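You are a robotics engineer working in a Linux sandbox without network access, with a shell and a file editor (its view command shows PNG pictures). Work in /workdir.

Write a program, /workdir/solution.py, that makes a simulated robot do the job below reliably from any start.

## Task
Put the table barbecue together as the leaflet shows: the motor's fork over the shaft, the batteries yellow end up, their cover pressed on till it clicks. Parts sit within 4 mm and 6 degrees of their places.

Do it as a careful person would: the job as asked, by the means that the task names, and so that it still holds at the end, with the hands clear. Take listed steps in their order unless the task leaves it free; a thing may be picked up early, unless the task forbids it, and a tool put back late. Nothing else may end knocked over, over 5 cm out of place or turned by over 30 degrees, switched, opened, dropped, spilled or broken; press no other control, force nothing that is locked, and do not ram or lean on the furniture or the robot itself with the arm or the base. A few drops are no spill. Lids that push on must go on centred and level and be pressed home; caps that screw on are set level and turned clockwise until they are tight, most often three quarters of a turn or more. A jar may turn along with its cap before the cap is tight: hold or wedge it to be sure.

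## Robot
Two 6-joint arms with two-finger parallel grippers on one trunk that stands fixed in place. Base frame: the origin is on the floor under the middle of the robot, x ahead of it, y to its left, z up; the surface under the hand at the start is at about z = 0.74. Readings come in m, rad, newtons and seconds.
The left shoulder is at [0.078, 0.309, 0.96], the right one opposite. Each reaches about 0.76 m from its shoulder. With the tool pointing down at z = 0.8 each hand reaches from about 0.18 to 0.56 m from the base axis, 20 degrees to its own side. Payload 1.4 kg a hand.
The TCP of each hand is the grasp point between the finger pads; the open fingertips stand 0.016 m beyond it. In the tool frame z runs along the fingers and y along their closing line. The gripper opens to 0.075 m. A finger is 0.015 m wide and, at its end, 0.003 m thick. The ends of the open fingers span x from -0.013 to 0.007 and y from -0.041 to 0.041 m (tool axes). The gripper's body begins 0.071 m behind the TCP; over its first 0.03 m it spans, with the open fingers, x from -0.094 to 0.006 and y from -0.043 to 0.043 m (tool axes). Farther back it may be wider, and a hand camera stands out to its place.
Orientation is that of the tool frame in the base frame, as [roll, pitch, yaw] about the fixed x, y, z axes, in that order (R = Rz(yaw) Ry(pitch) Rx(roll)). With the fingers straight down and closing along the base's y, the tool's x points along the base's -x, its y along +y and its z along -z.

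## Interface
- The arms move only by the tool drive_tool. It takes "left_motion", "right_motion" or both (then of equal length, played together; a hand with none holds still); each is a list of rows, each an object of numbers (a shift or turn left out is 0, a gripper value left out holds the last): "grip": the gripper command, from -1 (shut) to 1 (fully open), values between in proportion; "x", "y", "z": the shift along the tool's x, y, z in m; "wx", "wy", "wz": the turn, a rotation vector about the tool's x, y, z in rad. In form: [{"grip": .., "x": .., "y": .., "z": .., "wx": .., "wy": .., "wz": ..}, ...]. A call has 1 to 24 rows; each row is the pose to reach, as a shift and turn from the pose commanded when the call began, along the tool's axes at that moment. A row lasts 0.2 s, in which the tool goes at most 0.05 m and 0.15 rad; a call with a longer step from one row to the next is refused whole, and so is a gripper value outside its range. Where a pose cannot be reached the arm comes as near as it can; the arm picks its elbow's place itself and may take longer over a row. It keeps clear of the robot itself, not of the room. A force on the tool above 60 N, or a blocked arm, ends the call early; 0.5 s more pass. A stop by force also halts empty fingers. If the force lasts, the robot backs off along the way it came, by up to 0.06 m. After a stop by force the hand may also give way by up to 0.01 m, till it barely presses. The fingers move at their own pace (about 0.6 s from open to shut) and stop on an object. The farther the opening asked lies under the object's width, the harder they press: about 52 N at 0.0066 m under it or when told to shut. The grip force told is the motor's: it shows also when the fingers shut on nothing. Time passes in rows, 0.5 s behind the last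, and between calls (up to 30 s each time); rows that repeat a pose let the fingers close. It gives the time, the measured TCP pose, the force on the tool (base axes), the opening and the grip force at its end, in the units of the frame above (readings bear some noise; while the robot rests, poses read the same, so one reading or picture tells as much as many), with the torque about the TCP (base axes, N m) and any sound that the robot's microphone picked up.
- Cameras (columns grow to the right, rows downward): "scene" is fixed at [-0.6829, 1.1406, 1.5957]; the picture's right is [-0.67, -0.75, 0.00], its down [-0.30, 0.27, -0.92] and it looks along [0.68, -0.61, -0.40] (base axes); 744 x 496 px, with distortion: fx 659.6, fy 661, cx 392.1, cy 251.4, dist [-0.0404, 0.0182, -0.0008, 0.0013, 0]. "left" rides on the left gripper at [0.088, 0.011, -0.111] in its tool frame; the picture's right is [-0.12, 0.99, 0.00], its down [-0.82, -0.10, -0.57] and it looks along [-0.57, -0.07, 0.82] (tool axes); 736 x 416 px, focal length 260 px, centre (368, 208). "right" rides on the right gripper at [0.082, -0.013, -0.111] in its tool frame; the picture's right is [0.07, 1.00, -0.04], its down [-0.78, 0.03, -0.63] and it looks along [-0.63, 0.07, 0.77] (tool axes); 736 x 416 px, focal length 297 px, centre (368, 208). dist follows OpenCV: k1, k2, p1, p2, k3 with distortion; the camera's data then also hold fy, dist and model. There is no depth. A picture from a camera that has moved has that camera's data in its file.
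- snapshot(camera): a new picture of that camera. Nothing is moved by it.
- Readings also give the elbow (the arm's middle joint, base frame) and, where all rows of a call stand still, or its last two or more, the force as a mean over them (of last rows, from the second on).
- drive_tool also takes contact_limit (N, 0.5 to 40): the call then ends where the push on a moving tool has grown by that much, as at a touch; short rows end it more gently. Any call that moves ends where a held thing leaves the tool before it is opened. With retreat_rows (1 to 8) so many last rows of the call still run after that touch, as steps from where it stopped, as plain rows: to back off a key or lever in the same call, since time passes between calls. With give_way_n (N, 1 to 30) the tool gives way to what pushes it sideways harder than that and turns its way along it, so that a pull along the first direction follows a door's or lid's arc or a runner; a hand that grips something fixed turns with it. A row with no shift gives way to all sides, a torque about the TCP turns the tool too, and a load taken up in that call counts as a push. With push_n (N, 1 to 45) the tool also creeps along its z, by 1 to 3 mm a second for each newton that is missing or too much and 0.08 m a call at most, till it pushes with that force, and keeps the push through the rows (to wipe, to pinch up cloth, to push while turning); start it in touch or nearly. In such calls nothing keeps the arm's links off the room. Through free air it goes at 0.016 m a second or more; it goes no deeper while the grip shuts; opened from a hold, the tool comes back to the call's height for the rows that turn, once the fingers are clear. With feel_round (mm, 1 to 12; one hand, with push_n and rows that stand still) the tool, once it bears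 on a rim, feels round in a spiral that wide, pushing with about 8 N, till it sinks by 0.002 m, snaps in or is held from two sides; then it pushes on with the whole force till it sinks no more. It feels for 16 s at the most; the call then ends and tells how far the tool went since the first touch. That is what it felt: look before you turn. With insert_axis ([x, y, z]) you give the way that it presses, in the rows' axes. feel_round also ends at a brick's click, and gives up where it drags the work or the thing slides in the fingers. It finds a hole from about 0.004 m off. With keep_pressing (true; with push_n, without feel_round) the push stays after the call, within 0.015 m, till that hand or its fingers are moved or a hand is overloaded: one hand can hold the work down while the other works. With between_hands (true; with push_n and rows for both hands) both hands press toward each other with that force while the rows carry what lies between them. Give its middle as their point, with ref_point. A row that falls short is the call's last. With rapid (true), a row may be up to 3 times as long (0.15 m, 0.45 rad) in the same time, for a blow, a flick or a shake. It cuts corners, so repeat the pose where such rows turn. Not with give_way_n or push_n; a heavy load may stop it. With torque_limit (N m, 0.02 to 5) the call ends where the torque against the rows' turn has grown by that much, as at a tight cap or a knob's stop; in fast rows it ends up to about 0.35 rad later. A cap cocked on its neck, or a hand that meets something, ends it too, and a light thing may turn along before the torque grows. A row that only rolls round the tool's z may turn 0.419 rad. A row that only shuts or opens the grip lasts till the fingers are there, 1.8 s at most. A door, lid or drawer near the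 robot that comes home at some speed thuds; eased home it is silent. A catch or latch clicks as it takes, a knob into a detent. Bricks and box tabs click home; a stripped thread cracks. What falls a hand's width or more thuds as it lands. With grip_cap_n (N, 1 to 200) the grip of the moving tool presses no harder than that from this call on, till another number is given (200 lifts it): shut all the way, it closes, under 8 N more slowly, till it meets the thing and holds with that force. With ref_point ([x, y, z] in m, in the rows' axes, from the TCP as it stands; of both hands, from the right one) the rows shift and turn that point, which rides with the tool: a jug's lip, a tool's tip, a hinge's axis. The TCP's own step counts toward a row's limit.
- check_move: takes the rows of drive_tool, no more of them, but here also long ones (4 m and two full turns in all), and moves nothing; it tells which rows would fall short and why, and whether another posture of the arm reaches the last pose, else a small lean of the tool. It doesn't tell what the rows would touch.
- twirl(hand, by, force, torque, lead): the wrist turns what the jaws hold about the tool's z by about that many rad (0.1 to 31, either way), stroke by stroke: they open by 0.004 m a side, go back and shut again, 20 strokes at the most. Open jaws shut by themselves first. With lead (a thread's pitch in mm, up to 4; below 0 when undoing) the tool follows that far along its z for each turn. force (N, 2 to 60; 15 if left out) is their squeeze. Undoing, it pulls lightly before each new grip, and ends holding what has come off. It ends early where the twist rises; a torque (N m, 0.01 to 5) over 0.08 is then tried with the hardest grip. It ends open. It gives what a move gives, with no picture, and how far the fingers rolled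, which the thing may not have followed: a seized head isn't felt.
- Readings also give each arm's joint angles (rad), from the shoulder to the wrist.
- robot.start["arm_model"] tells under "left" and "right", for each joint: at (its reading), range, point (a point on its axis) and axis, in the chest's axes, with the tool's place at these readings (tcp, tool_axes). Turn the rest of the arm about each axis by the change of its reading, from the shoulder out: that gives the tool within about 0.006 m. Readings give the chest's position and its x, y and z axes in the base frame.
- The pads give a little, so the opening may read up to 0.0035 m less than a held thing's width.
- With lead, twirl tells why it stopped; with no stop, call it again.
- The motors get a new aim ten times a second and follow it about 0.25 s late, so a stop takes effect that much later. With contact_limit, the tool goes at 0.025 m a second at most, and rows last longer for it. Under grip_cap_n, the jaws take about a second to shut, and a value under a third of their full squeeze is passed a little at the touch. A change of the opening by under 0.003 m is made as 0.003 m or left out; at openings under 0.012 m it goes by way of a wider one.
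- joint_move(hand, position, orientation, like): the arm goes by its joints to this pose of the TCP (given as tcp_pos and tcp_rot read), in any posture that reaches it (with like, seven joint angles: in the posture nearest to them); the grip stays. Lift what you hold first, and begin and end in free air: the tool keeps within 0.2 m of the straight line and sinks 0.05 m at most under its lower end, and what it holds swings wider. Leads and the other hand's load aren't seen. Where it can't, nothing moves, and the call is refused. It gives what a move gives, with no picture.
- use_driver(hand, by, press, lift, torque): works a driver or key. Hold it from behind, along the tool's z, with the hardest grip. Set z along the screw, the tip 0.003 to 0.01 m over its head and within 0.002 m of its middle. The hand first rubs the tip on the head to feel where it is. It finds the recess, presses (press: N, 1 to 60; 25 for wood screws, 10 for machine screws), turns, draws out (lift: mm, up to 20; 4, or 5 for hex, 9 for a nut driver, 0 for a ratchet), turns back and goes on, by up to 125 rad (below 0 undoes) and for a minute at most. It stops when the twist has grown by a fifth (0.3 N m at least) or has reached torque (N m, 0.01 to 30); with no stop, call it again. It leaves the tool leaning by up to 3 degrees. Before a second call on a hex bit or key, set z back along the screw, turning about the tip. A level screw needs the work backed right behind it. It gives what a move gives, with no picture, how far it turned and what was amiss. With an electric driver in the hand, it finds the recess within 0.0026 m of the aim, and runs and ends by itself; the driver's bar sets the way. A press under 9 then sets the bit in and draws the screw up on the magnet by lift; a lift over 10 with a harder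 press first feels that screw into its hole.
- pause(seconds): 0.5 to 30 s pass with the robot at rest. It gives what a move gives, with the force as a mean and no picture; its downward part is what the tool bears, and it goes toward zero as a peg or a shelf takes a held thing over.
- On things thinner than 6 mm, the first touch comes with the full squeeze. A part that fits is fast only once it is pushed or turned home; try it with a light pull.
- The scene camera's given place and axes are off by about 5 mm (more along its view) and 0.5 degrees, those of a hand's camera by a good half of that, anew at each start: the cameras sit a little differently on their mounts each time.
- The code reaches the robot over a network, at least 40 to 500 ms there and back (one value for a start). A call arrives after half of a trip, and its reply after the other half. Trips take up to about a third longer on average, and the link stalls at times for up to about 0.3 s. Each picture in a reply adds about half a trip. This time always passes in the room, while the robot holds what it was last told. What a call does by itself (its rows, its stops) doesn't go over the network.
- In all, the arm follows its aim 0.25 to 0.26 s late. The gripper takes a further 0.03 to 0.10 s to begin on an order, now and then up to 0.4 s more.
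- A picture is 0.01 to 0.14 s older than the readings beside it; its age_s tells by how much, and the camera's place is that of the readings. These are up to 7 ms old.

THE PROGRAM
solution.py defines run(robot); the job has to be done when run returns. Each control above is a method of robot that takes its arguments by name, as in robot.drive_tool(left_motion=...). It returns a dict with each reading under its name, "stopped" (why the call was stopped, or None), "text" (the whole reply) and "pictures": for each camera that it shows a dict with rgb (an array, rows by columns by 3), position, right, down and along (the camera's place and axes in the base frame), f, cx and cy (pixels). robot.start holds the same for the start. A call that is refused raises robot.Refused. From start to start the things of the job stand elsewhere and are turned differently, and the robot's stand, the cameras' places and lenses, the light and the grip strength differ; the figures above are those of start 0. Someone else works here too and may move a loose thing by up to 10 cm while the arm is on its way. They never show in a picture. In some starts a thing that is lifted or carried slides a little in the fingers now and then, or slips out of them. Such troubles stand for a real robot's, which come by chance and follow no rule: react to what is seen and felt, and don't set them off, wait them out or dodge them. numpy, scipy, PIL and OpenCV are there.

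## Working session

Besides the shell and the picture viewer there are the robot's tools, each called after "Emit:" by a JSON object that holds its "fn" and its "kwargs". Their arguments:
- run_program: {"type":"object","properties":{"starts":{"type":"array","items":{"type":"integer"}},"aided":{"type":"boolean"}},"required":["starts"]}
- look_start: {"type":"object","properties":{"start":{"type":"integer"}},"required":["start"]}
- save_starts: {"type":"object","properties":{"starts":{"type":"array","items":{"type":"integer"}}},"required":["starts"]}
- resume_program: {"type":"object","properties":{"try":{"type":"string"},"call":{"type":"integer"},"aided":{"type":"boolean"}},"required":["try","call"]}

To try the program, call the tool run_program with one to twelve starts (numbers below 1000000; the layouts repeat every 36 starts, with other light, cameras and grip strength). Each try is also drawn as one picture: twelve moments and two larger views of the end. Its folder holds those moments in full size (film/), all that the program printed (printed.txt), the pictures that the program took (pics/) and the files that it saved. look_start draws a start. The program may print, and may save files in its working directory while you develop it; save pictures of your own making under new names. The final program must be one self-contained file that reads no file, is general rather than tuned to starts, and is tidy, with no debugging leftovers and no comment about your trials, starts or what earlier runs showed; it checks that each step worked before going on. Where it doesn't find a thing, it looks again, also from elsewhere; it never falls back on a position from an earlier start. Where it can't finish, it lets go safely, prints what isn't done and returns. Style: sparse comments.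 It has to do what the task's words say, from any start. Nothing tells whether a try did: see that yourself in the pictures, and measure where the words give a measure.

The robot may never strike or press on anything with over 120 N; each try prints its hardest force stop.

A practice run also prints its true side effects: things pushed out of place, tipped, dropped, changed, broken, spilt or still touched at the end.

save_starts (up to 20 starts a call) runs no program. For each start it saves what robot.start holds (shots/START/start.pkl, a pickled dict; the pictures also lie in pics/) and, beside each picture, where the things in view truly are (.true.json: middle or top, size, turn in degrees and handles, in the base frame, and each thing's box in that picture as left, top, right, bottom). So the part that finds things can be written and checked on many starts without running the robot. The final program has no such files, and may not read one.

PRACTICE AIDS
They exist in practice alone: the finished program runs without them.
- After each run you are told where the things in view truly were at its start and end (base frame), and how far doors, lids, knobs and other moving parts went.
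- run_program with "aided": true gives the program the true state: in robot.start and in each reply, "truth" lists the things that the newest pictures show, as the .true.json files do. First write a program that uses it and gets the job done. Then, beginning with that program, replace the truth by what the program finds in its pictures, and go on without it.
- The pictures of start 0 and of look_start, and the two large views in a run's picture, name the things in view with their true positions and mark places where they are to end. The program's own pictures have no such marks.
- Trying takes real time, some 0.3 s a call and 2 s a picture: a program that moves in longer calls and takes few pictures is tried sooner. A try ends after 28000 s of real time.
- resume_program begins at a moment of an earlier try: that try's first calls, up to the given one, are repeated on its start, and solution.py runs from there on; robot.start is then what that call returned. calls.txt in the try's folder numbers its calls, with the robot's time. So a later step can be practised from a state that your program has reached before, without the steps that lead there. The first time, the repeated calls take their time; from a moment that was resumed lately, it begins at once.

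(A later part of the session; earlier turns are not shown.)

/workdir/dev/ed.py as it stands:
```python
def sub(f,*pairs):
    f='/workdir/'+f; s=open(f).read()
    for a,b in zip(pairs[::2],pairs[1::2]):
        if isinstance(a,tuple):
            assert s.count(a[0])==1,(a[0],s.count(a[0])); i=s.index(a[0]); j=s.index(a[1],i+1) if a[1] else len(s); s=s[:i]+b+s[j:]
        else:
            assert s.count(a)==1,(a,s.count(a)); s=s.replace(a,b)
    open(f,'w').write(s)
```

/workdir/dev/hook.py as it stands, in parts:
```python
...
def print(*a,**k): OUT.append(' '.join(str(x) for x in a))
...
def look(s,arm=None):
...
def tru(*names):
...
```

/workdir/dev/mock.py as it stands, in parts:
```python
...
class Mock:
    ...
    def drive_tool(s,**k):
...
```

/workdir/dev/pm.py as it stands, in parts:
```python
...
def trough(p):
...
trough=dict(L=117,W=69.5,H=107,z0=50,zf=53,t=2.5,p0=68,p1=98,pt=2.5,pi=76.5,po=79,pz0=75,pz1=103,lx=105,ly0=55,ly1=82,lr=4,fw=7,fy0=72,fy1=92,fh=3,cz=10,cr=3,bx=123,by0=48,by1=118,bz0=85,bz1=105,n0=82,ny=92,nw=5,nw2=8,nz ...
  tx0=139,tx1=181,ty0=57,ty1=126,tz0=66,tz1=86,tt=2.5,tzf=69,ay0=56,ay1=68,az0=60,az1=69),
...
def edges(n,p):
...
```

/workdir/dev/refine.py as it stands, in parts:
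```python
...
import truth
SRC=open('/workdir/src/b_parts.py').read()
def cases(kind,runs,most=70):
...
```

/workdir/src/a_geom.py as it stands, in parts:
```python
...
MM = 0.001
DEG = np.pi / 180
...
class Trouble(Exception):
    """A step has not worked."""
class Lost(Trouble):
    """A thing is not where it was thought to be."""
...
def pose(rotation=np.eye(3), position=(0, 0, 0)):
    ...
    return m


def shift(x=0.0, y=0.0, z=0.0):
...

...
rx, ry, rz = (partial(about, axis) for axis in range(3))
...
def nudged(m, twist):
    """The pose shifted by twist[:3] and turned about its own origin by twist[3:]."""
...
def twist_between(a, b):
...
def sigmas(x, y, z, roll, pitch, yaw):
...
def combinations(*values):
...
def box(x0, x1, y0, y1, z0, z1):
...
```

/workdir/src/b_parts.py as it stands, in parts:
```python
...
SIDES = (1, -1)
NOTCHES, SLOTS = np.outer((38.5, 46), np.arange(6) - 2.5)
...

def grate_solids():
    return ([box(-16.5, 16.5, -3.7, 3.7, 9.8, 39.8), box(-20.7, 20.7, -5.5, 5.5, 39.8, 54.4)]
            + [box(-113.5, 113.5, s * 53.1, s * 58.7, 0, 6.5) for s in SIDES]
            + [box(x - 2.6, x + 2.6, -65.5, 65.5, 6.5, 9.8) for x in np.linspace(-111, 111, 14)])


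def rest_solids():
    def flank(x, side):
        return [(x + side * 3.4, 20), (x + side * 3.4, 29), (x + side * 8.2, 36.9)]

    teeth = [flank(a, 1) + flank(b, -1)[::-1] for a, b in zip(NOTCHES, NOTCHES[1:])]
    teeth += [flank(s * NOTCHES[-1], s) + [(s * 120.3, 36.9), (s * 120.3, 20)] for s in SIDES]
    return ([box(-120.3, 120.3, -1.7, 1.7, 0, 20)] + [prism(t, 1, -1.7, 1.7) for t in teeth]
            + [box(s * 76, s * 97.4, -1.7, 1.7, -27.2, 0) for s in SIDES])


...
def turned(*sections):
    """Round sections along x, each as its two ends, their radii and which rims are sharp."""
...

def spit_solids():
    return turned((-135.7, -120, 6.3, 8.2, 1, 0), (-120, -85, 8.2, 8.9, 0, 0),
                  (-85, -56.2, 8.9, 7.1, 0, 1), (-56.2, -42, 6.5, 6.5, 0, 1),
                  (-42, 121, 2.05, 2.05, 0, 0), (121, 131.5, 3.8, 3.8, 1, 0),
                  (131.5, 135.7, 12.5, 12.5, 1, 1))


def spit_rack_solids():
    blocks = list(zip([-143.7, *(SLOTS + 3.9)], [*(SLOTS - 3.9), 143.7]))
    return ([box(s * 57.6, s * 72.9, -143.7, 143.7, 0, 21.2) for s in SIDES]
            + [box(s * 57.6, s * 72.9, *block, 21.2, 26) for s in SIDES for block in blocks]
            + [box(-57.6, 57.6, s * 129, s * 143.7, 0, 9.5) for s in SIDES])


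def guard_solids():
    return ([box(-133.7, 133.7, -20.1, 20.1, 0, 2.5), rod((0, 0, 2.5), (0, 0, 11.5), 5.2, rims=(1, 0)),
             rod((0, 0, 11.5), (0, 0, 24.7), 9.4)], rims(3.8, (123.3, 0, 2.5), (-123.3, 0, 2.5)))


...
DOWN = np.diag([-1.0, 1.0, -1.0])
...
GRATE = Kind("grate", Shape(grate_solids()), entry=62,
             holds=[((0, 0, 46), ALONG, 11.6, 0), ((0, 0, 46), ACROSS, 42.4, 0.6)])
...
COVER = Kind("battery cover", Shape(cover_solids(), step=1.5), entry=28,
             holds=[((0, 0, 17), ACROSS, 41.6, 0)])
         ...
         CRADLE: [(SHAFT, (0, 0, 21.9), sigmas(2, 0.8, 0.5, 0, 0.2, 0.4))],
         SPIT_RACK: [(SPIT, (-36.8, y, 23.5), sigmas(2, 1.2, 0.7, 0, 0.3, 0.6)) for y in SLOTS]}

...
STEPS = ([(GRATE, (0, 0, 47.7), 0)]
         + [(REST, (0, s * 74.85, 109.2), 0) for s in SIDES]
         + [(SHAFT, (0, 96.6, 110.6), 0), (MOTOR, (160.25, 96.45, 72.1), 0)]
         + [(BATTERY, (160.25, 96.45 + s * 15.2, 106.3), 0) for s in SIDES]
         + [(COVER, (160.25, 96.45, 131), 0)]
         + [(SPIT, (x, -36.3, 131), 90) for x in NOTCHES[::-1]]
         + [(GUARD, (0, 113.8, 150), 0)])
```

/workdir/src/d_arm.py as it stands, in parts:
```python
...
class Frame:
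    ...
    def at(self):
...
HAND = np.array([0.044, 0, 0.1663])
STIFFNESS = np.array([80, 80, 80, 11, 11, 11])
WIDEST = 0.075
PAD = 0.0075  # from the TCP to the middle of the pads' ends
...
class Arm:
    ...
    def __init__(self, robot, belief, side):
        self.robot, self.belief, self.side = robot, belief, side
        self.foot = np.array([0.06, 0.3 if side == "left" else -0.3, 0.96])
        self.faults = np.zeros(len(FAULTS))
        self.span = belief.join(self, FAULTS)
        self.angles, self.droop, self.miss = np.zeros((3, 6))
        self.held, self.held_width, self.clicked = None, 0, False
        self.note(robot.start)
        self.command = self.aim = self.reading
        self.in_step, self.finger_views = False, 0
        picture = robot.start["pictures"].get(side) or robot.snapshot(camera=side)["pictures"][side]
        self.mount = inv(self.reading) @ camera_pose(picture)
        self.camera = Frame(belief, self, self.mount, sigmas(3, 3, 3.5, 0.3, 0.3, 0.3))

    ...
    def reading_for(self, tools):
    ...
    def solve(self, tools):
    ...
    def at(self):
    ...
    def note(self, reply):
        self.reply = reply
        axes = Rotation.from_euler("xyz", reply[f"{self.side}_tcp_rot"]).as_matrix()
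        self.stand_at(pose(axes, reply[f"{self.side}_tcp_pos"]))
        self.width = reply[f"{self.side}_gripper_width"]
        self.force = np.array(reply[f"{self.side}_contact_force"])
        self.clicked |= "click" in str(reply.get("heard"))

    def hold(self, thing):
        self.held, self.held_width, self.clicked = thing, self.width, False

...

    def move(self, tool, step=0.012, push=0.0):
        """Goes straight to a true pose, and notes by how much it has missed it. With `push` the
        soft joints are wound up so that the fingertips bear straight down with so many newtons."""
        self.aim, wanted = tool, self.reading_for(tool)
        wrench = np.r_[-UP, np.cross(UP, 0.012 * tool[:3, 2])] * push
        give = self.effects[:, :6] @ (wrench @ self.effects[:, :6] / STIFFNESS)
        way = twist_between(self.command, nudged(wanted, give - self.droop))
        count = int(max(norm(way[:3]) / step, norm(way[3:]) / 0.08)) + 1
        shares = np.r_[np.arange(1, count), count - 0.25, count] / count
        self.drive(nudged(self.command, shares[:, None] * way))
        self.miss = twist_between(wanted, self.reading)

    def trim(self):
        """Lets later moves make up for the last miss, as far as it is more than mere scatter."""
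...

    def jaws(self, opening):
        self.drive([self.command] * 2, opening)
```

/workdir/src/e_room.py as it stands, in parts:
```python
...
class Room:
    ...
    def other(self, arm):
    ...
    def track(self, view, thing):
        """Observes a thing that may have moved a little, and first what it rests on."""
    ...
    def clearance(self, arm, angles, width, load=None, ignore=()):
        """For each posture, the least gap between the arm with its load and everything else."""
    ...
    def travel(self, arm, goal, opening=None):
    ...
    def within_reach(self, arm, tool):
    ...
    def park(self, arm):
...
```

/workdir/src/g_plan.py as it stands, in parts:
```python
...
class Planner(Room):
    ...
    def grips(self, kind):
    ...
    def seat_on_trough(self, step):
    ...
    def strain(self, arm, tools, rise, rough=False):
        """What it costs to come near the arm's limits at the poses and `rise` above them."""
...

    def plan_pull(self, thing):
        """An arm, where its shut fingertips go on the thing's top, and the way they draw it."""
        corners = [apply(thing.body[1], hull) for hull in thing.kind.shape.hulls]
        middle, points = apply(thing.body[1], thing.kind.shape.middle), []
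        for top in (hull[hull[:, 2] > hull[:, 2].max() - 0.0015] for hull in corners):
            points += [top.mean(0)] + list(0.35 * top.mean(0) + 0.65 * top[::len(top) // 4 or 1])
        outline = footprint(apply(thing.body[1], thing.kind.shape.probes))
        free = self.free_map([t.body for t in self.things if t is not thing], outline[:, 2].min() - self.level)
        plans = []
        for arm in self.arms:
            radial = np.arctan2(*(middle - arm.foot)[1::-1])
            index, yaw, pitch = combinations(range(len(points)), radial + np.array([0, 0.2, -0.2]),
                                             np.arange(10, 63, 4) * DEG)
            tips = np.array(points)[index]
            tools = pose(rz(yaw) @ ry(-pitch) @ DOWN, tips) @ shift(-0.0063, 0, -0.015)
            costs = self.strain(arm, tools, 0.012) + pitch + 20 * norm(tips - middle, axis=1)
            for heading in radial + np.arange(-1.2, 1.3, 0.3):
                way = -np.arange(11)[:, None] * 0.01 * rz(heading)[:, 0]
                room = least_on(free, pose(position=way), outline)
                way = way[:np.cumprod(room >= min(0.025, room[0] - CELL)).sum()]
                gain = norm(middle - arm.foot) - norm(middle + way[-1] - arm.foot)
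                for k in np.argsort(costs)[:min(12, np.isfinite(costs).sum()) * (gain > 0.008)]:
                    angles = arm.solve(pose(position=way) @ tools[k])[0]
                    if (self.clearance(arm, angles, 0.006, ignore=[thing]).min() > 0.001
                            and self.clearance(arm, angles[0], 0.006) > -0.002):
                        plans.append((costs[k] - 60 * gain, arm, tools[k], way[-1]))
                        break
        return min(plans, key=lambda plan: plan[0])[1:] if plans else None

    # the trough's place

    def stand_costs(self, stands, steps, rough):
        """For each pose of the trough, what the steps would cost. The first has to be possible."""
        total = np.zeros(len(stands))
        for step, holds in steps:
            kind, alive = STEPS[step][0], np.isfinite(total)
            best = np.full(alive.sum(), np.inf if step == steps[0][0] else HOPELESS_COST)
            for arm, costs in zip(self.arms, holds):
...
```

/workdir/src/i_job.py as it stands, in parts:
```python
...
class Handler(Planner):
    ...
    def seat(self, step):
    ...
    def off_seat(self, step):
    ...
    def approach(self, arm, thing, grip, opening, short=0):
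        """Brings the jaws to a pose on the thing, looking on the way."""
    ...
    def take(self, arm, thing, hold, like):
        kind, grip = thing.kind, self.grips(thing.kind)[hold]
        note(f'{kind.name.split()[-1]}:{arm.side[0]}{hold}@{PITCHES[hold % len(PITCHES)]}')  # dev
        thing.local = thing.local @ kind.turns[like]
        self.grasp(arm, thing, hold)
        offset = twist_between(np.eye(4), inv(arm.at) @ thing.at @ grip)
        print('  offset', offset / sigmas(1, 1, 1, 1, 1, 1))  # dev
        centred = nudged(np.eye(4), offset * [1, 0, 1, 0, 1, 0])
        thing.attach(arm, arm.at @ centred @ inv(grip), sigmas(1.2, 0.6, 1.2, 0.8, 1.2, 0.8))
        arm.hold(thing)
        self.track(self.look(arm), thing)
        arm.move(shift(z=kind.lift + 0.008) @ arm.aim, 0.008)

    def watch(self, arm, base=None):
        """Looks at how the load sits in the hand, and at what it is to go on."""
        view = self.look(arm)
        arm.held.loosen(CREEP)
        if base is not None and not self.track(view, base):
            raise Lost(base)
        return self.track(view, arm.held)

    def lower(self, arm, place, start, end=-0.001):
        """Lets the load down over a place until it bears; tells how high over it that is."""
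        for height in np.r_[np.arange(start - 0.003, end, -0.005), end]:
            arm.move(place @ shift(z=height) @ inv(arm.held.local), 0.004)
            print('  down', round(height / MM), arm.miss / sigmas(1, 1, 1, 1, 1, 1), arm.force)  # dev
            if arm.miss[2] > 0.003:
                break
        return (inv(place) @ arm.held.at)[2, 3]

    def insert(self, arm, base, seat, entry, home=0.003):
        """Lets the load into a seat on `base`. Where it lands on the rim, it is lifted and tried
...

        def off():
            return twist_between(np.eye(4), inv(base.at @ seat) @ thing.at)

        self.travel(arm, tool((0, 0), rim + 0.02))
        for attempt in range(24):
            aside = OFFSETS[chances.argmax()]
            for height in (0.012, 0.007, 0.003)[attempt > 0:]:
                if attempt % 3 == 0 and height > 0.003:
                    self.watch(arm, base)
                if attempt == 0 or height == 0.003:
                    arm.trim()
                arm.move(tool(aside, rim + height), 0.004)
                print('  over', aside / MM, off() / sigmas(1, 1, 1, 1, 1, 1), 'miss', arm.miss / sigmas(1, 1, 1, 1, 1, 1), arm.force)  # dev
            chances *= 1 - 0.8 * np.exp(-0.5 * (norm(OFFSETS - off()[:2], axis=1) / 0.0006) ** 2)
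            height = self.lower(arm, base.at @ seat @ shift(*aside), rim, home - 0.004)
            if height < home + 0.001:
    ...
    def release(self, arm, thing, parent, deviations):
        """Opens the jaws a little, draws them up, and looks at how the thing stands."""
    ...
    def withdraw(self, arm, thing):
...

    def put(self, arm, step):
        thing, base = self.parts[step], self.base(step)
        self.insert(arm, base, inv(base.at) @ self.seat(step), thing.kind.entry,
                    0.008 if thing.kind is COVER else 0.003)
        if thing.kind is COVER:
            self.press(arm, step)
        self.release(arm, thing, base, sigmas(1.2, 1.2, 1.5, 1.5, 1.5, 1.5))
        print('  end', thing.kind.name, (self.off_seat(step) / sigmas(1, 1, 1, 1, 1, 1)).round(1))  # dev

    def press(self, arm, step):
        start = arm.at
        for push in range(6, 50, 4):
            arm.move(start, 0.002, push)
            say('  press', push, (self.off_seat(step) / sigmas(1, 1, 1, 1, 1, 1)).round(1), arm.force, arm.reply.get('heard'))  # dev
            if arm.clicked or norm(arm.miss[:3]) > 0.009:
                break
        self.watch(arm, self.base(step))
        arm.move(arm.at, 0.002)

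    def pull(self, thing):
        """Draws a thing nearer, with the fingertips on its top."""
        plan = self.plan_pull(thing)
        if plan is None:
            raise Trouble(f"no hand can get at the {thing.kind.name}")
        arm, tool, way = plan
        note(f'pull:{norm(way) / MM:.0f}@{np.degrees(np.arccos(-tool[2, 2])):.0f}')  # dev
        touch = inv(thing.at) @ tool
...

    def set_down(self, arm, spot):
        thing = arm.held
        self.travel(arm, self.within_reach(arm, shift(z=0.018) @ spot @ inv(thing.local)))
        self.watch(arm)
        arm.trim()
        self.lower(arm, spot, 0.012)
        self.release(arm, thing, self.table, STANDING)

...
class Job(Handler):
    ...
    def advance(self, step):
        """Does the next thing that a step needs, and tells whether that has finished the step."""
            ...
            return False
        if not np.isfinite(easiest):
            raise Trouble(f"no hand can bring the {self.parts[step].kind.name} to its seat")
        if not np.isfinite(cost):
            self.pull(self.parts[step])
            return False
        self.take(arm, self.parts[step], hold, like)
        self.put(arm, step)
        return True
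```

```bash
cd /workdir && python - <<'E'
import sys; sys.path.insert(0,'dev')
from ed import sub
sub('src/b_parts.py',('def spit_solids','def guard_solids'),'''def spit_solids():
    return turned((-135.7, -120, 6.6, 8.7, 1, 0), (-120, -85, 8.7, 9.6, 0, 0),
                  (-85, -55.8, 9.6, 7, 0, 1), (-55.8, -41.7, 6.7, 6.7, 0, 1),
                  (-41.7, 119, 2.2, 2.2, 0, 0), (119, 131.8, 4.3, 4.3, 1, 0),
                  (131.8, 135.7, 12.8, 12.8, 1, 1))


def spit_rack_solids():
    blocks = list(zip([-143.9, *(SLOTS + 4)], [*(SLOTS - 4), 143.9]))
    return ([box(s * 57.5, s * 72.8, -143.9, 143.9, 0, 21.2) for s in SIDES]
            + [box(s * 57.5, s * 72.8, *block, 21.2, 26.3) for s in SIDES for block in blocks]
            + [box(-57.5, 57.5, s * 129.7, s * 143.9, 0, 8.9) for s in SIDES])


''','(-36.8, y, 23.5)','(-37.9, y, 23.5)','s * 74.85, 109.2)','s * 74.85, 110.5)','(x, -36.3, 131)','(x, -37.9, 133.6)',
('def grate_solids','def rest_solids'),'''def grate_solids():
    """Most of the bars have no edges, lest they be taken for their neighbours."""
    bars = [box(x - 2.6, x + 2.6, -65.5, 65.5, 6.5, 9.8) for x in np.linspace(-111, 111, 14)]
    for bar in bars[1:4] + bars[5:9] + bars[10:-1]:
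        bar.edges = bar.edges[:0]
    return ([box(-16.5, 16.5, -3.7, 3.7, 9.8, 39.8), box(-20.7, 20.7, -5.5, 5.5, 39.8, 54.4)]
            + [box(-113.5, 113.5, s * 53.1, s * 58.7, 0, 6.5) for s in SIDES] + bars)


''')
sub('src/d_arm.py',"STIFFNESS = np.array([80, 80, 80, 11, 11, 11])\n","",
('    def move(self','        count = int(max(norm(way'),'''    def move(self, tool, step=0.012):
        """Goes straight to a true pose, and notes by how much it has missed it."""
        self.aim, wanted = tool, self.reading_for(tool)
        way = twist_between(self.command, nudged(wanted, -self.droop))
''',
'''        self.clicked |= "click" in str(reply.get("heard"))\n''','',
'self.held, self.held_width, self.clicked = None, 0, False','self.held, self.held_width = None, 0',
'self.held, self.held_width, self.clicked = thing, self.width, False','self.held, self.held_width = thing, self.width',
'    def jaws(self','''    def push(self, force):
        """Presses along the fingers, and tells whether a catch was heard to take."""
        self.note(self.robot.drive_tool(**{f"{self.side}_motion": [{}] * 8}, push_n=force))
        self.command, self.in_step = self.reading, False
        return any(sound in str(self.reply.get("heard")) for sound in ("snap", "click"))

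    def jaws(self''')
sub('src/g_plan.py',('    def plan_pull','    # the trough\'s place'),'''    def plan_press(self, step):
        """An arm, and where its fingertips go on the top of a seated part, in the trough's axes."""
        heading, pitch = combinations(np.arange(0, 360, 15) * DEG, np.arange(0, 25, 5) * DEG)
        touches = (self.seat_on_trough(step) @ shift(z=STEPS[step][0].shape.high[2] * self.scale)
                   @ pose(rz(heading) @ ry(-pitch) @ DOWN) @ shift(z=-0.015))
        tools, plans = self.trough.at @ touches, []
        for arm in self.arms:
            gaps = self.clearance(arm, arm.solve(tools)[0], 0.024, ignore=[self.parts[step]])
            costs = (self.strain(arm, tools, 0.03) + 8 * pitch + np.abs(np.sin(heading))
                     + np.where(gaps > 0.002, 0, np.inf))
            plans.append((costs.min(), arm, touches[costs.argmin()]))
        return min(plans, key=lambda plan: plan[0])

''')
sub('src/i_job.py',('    def put(self','    def set_down'),'''    def put(self, arm, step):
        thing, base = self.parts[step], self.base(step)
        self.insert(arm, base, inv(base.at) @ self.seat(step), thing.kind.entry)
        self.release(arm, thing, base, sigmas(1.2, 1.2, 1.5, 1.5, 1.5, 1.5))
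        print('  end', thing.kind.name, (self.off_seat(step) / sigmas(1, 1, 1, 1, 1, 1)).round(1), tru(thing.kind.name.split()[-1]))  # dev
        if thing.kind is COVER:
            self.press(step)

    def press(self, step):
        """Presses on a seated part with the fingertips, ever harder, till it clicks."""
        cost, arm, touch = self.plan_press(step)
        if not np.isfinite(cost):
            raise Trouble("no hand can press on the cover")
        self.approach(arm, self.trough, touch, 0.024, 0.008)
        start = arm.at
        for force in (6, 14, 22, 28, 34, 40, 45, 45):
            clicked = arm.push(force)
            print('  press', force, twist_between(start, arm.at) / sigmas(1, 1, 1, 1, 1, 1), arm.force, tru('cover', 'trough'))  # dev
            if clicked or start[2, 3] - arm.at[2, 3] > 0.02:
                break
        note(f'press{force}{"!" if clicked else "?"}')  # dev
        arm.move(start, 0.003)
        self.withdraw(arm, self.parts[step])
        return clicked

''',
('        for height in np.r_[np.arange(start','        return (inv(place)'),'''        lag = 0
        for height in np.r_[np.arange(start - 0.002, end + 0.001, -0.004), end]:
            arm.move(place @ shift(z=height) @ inv(arm.held.local), 0.003)
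            print('  down', round(height / MM), arm.miss / sigmas(1, 1, 1, 1, 1, 1), arm.force)  # dev
            if arm.miss[2] > np.clip(lag + 0.0018, 0.0028, 0.006):
                break
            lag = arm.miss[2]
''','''attempt % 3 == 0 and height''','''attempt % 2 == 0 and height''',
'''        arm.move(shift(z=kind.lift + 0.008) @ arm.aim, 0.008)
''','''        arm.move(shift(z=kind.lift + 0.008) @ arm.aim, 0.008)
        if arm.miss[2] < -0.003:
            arm.trim()
            arm.move(arm.aim, 0.004)
''','''        if not np.isfinite(easiest):
            raise Trouble(f"no hand can bring the {self.parts[step].kind.name} to its seat")
        if not np.isfinite(cost):
            self.pull(self.parts[step])
            return False
''','''        if not np.isfinite(cost):
            raise Trouble(f"no hand can bring the {self.parts[step].kind.name} to its seat")
        if self.parts[step].kind is GRATE:
            self.preview(arm, self.seat(step) @ self.grips(GRATE)[hold])
''','''    def watch(self''','''    def preview(self, arm, tool):
        """Looks at the trough from where a load that hides it is going to be held."""
        self.park(self.other(arm))
        self.travel(arm, self.within_reach(arm, shift(z=0.08) @ tool), 0.065)
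        if not self.track(self.look(arm), self.trough):
            raise Lost(self.trough)

    def watch(self''')
E
python dev/build.py hook r1; python dev/sf.py 015_start1 3 0.8 p4 p6 p8 p13 p15 p17 p19 p21 p22
```

```text
1873 lines
```

Emit:
{"fn": "run_program", "kwargs": {"starts": [0,5,7,8], "aided": true}}

```text
start 0: the program ran to its end; ended at 663 s after 513 calls; force stops 0; side effects: none; picture: runs/018_start0/film.png
truly, at the start (base frame, m): barbecue trough middle [0.64, -0.092, 0.82], turned -173.0 degrees; charcoal grate middle [0.388, -0.016, 0.767], turned -106.0 degrees; notched spit rest middle [0.466, -0.328, 0.776], turned 1.0 degrees; notched spit rest middle [0.465, -0.287, 0.776], turned 1.0 degrees; brass worm shaft middle [0.378, -0.399, 0.761], turned -6.0 degrees; red spit motor middle [0.331, -0.204, 0.772], turned -109.0 degrees; blue battery middle [0.459, -0.206, 0.763], turned -28.0 degrees; blue battery middle [0.414, -0.559, 0.763], turned 86.0 degrees; cogged spit middle [0.473, 0.387, 0.763], turned -99.0 degrees; cogged spit middle [0.466, 0.343, 0.763], turned -99.0 degrees; cogged spit middle [0.46, 0.297, 0.763], turned -99.0 degrees; cogged spit middle [0.453, 0.253, 0.763], turned -99.0 degrees; cogged spit middle [0.446, 0.207, 0.763], turned -99.0 degrees; cogged spit middle [0.439, 0.163, 0.763], turned -99.0 degrees; red cog guard middle [0.435, -0.487, 0.752], turned 4.0 degrees; battery cover middle [0.626, -0.415, 0.754], turned 26.0 degrees
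truly, at the end (base frame, m): barbecue trough middle [0.439, -0.081, 0.82], turned -153.0 degrees; charcoal grate middle [0.453, -0.047, 0.814], turned -154.0 degrees; notched spit rest middle [0.418, 0.017, 0.853], turned 27.0 degrees; notched spit rest middle [0.484, -0.116, 0.853], turned 27.0 degrees; brass worm shaft middle [0.493, -0.135, 0.849], turned 27.0 degrees; red spit motor middle [0.359, -0.204, 0.843], turned -153.0 degrees; cogged spit middle [0.521, 0.024, 0.871], turned -153.0 degrees; cogged spit middle [0.485, 0.01, 0.871], turned -153.0 degrees; cogged spit middle [0.453, -0.009, 0.871], turned -154.0 degrees; cogged spit middle [0.418, -0.026, 0.871], turned -154.0 degrees; cogged spit middle [0.385, -0.043, 0.871], turned -154.0 degrees; cogged spit middle [0.351, -0.059, 0.871], turned -154.0 degrees; red cog guard middle [0.503, -0.149, 0.901], turned 27.0 degrees; battery cover middle [0.355, -0.206, 0.883], turned 27.0 degrees; slotted block middle [0.466, -0.309, 0.751], turned -89.0 degrees; shaft block middle [0.378, -0.398, 0.751], turned -96.0 degrees
grate:r17@47 motor:r13@10 aside drag:r12/12>-155 drag:r3/3>-150 rest:r34@20 rest:r34@20 shaft:r73@10 motor:r33@10 battery:r42@0 battery:r52@0 cover:r6@40 press22! spit:l4@20 spit:l4@20 spit:l4@20 spit:l5@30 spit:l5@30 spit:l6@40 guard:r94@20 898s

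start 5: the program ran to its end; ended at 706 s after 491 calls; force stops 0; side effects: none; picture: runs/018_start5/film.png
truly, at the start (base frame, m): barbecue trough middle [0.564, -0.016, 0.825], turned -105.0 degrees; charcoal grate middle [0.367, 0.063, 0.772], turned -93.0 degrees; notched spit rest middle [0.355, -0.287, 0.781], turned 16.0 degrees; notched spit rest middle [0.342, -0.244, 0.781], turned 16.0 degrees; brass worm shaft middle [0.454, -0.379, 0.767], turned -5.0 degrees; red spit motor middle [0.339, -0.109, 0.777], turned 172.0 degrees; blue battery middle [0.397, -0.526, 0.769], turned 79.0 degrees; blue battery middle [0.698, -0.187, 0.769], turned 85.0 degrees; cogged spit middle [0.555, 0.433, 0.768], turned -111.0 degrees; cogged spit middle [0.539, 0.39, 0.768], turned -111.0 degrees; cogged spit middle [0.522, 0.348, 0.768], turned -111.0 degrees; cogged spit middle [0.506, 0.307, 0.768], turned -111.0 degrees; cogged spit middle [0.49, 0.264, 0.768], turned -111.0 degrees; cogged spit middle [0.474, 0.222, 0.768], turned -111.0 degrees; red cog guard middle [0.336, -0.425, 0.757], turned -5.0 degrees; battery cover middle [0.59, -0.499, 0.759], turned -97.0 degrees
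truly, at the end (base frame, m): barbecue trough middle [0.413, -0.003, 0.825], turned -166.0 degrees; charcoal grate middle [0.434, 0.028, 0.819], turned -166.0 degrees; notched spit rest middle [0.414, 0.096, 0.858], turned 14.0 degrees; notched spit rest middle [0.449, -0.047, 0.858], turned 14.0 degrees; brass worm shaft middle [0.456, -0.067, 0.854], turned 14.0 degrees; red spit motor middle [0.306, -0.104, 0.848], turned -166.0 degrees; cogged spit middle [0.515, 0.08, 0.875], turned -166.0 degrees; cogged spit middle [0.478, 0.071, 0.875], turned -166.0 degrees; cogged spit middle [0.441, 0.062, 0.875], turned -166.0 degrees; cogged spit middle [0.404, 0.054, 0.875], turned -166.0 degrees; cogged spit middle [0.368, 0.045, 0.875], turned -166.0 degrees; cogged spit middle [0.332, 0.036, 0.875], turned -167.0 degrees; red cog guard middle [0.457, -0.083, 0.905], turned 14.0 degrees; battery cover middle [0.301, -0.105, 0.887], turned 14.0 degrees; slotted block middle [0.348, -0.265, 0.756], turned -74.0 degrees; shaft block middle [0.454, -0.378, 0.756], turned -95.0 degrees
grate:l26@40 motor:r13@10 [the motor is not where it should be #68] moved[ 41. -48.   1.] drag:r16/16>-168 rest:r34@20 rest:r35@30 shaft:r73@10 motor:r12@0 battery:r72@0 battery:r177@47 cover:r15@30 press6! spit:l2@0 spit:l3@10 spit:l3@10 spit:l3@10 spit:l4@20 spit:l5@30 guard:r94@20 913s

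start 7: the program ran to its end; ended at 816 s after 538 calls; force stops 0; side effects: none; picture: runs/018_start7/film.png
truly, at the start (base frame, m): barbecue trough middle [0.553, -0.153, 0.82], turned -102.0 degrees; charcoal grate middle [0.359, -0.072, 0.765], turned -94.0 degrees; notched spit rest middle [0.385, -0.42, 0.774], turned 7.0 degrees; notched spit rest middle [0.38, -0.377, 0.774], turned 7.0 degrees; brass worm shaft middle [0.384, -0.484, 0.759], turned -176.0 degrees; red spit motor middle [0.306, -0.281, 0.77], turned 116.0 degrees; blue battery middle [0.726, -0.472, 0.761], turned -57.0 degrees; blue battery middle [0.747, -0.416, 0.761], turned 53.0 degrees; cogged spit middle [0.458, 0.345, 0.76], turned -88.0 degrees; cogged spit middle [0.46, 0.298, 0.76], turned -88.0 degrees; cogged spit middle [0.462, 0.251, 0.76], turned -88.0 degrees; cogged spit middle [0.464, 0.203, 0.76], turned -88.0 degrees; cogged spit middle [0.466, 0.156, 0.76], turned -88.0 degrees; cogged spit middle [0.468, 0.108, 0.76], turned -88.0 degrees; red cog guard middle [0.42, -0.639, 0.749], turned -158.0 degrees; battery cover middle [0.592, -0.39, 0.751], turned -73.0 degrees
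truly, at the end (base frame, m): barbecue trough middle [0.423, -0.057, 0.82], turned -175.0 degrees; charcoal grate middle [0.449, -0.032, 0.814], turned -175.0 degrees; notched spit rest middle [0.44, 0.044, 0.855], turned 5.0 degrees; notched spit rest middle [0.454, -0.108, 0.855], turned 5.0 degrees; brass worm shaft middle [0.456, -0.129, 0.85], turned -174.0 degrees; red spit motor middle [0.297, -0.145, 0.844], turned -175.0 degrees; cogged spit middle [0.541, 0.016, 0.873], turned -175.0 degrees; cogged spit middle [0.501, 0.015, 0.873], turned -174.0 degrees; cogged spit middle [0.462, 0.011, 0.873], turned -175.0 degrees; cogged spit middle [0.423, 0.002, 0.873], turned -175.0 degrees; cogged spit middle [0.385, 0.0, 0.873], turned -175.0 degrees; cogged spit middle [0.344, -0.003, 0.873], turned -174.0 degrees; red cog guard middle [0.458, -0.146, 0.904], turned -175.0 degrees; battery cover middle [0.292, -0.145, 0.885], turned 6.0 degrees; slotted block middle [0.382, -0.397, 0.748], turned -83.0 degrees; shaft block middle [0.384, -0.483, 0.748], turned -86.0 degrees
grate:r16@40 drag:r12/12>-174 rest:r33@10 rest:r35@30 shaft:r73@10 motor:r12@0 battery:r9@60 aside battery:r62@0 battery:r9@60 aside battery:r72@0 cover:r15@30 press22! spit:l3@10 spit:l24@20 spit:l4@20 spit:l5@30 spit:l6@40 spit:l46@40 guard:r94@20 1066s

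start 8: the program ran to its end; ended at 407 s after 295 calls; force stops 0; side effects: foukou cover is still touched; picture: runs/018_start8/film.png
truly, at the start (base frame, m): barbecue trough middle [0.564, -0.013, 0.83], turned -87.0 degrees; charcoal grate middle [0.368, -0.006, 0.777], turned -85.0 degrees; notched spit rest middle [0.384, -0.308, 0.785], turned -3.0 degrees; notched spit rest middle [0.387, -0.269, 0.785], turned -3.0 degrees; brass worm shaft middle [0.453, -0.374, 0.771], turned 177.0 degrees; red spit motor middle [0.384, -0.201, 0.782], turned 92.0 degrees; blue battery middle [0.711, -0.274, 0.773], turned -58.0 degrees; blue battery middle [0.687, -0.219, 0.773], turned -79.0 degrees; cogged spit middle [0.363, 0.407, 0.773], turned -87.0 degrees; cogged spit middle [0.366, 0.362, 0.773], turned -87.0 degrees; cogged spit middle [0.368, 0.317, 0.773], turned -87.0 degrees; cogged spit middle [0.371, 0.271, 0.773], turned -87.0 degrees; cogged spit middle [0.374, 0.226, 0.773], turned -87.0 degrees; cogged spit middle [0.376, 0.181, 0.773], turned -87.0 degrees; red cog guard middle [0.498, -0.546, 0.762], turned -7.0 degrees; battery cover middle [0.542, -0.462, 0.764], turned -111.0 degrees
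truly, at the end (base frame, m): barbecue trough middle [0.426, 0.003, 0.83], turned -159.0 degrees; charcoal grate middle [0.444, 0.031, 0.824], turned -159.0 degrees; notched spit rest middle [0.415, 0.101, 0.863], turned 21.0 degrees; notched spit rest middle [0.468, -0.036, 0.863], turned 21.0 degrees; brass worm shaft middle [0.474, -0.055, 0.858], turned -159.0 degrees; red spit motor middle [0.336, -0.109, 0.853], turned -159.0 degrees; blue battery middle [0.339, -0.123, 0.879], turned -84.0 degrees; blue battery middle [0.329, -0.095, 0.879], turned -130.0 degrees; cogged spit middle [0.363, 0.407, 0.773], turned -87.0 degrees; cogged spit middle [0.366, 0.362, 0.773], turned -87.0 degrees; cogged spit middle [0.368, 0.317, 0.773], turned -87.0 degrees; cogged spit middle [0.371, 0.271, 0.773], turned -87.0 degrees; cogged spit middle [0.374, 0.226, 0.773], turned -87.0 degrees; cogged spit middle [0.376, 0.181, 0.773], turned -87.0 degrees; red cog guard middle [0.498, -0.546, 0.762], turned -7.0 degrees; battery cover middle [0.334, -0.109, 0.897], turned 21.0 degrees
grate:l26@40 x drag:r11/11>-159 rest:r34@20 rest:r35@30 shaft:r74@20 motor:r32@0 battery:r87@47 battery:r86@40 cover:r14@20 [the motor is not where it should be #296] 556s
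```

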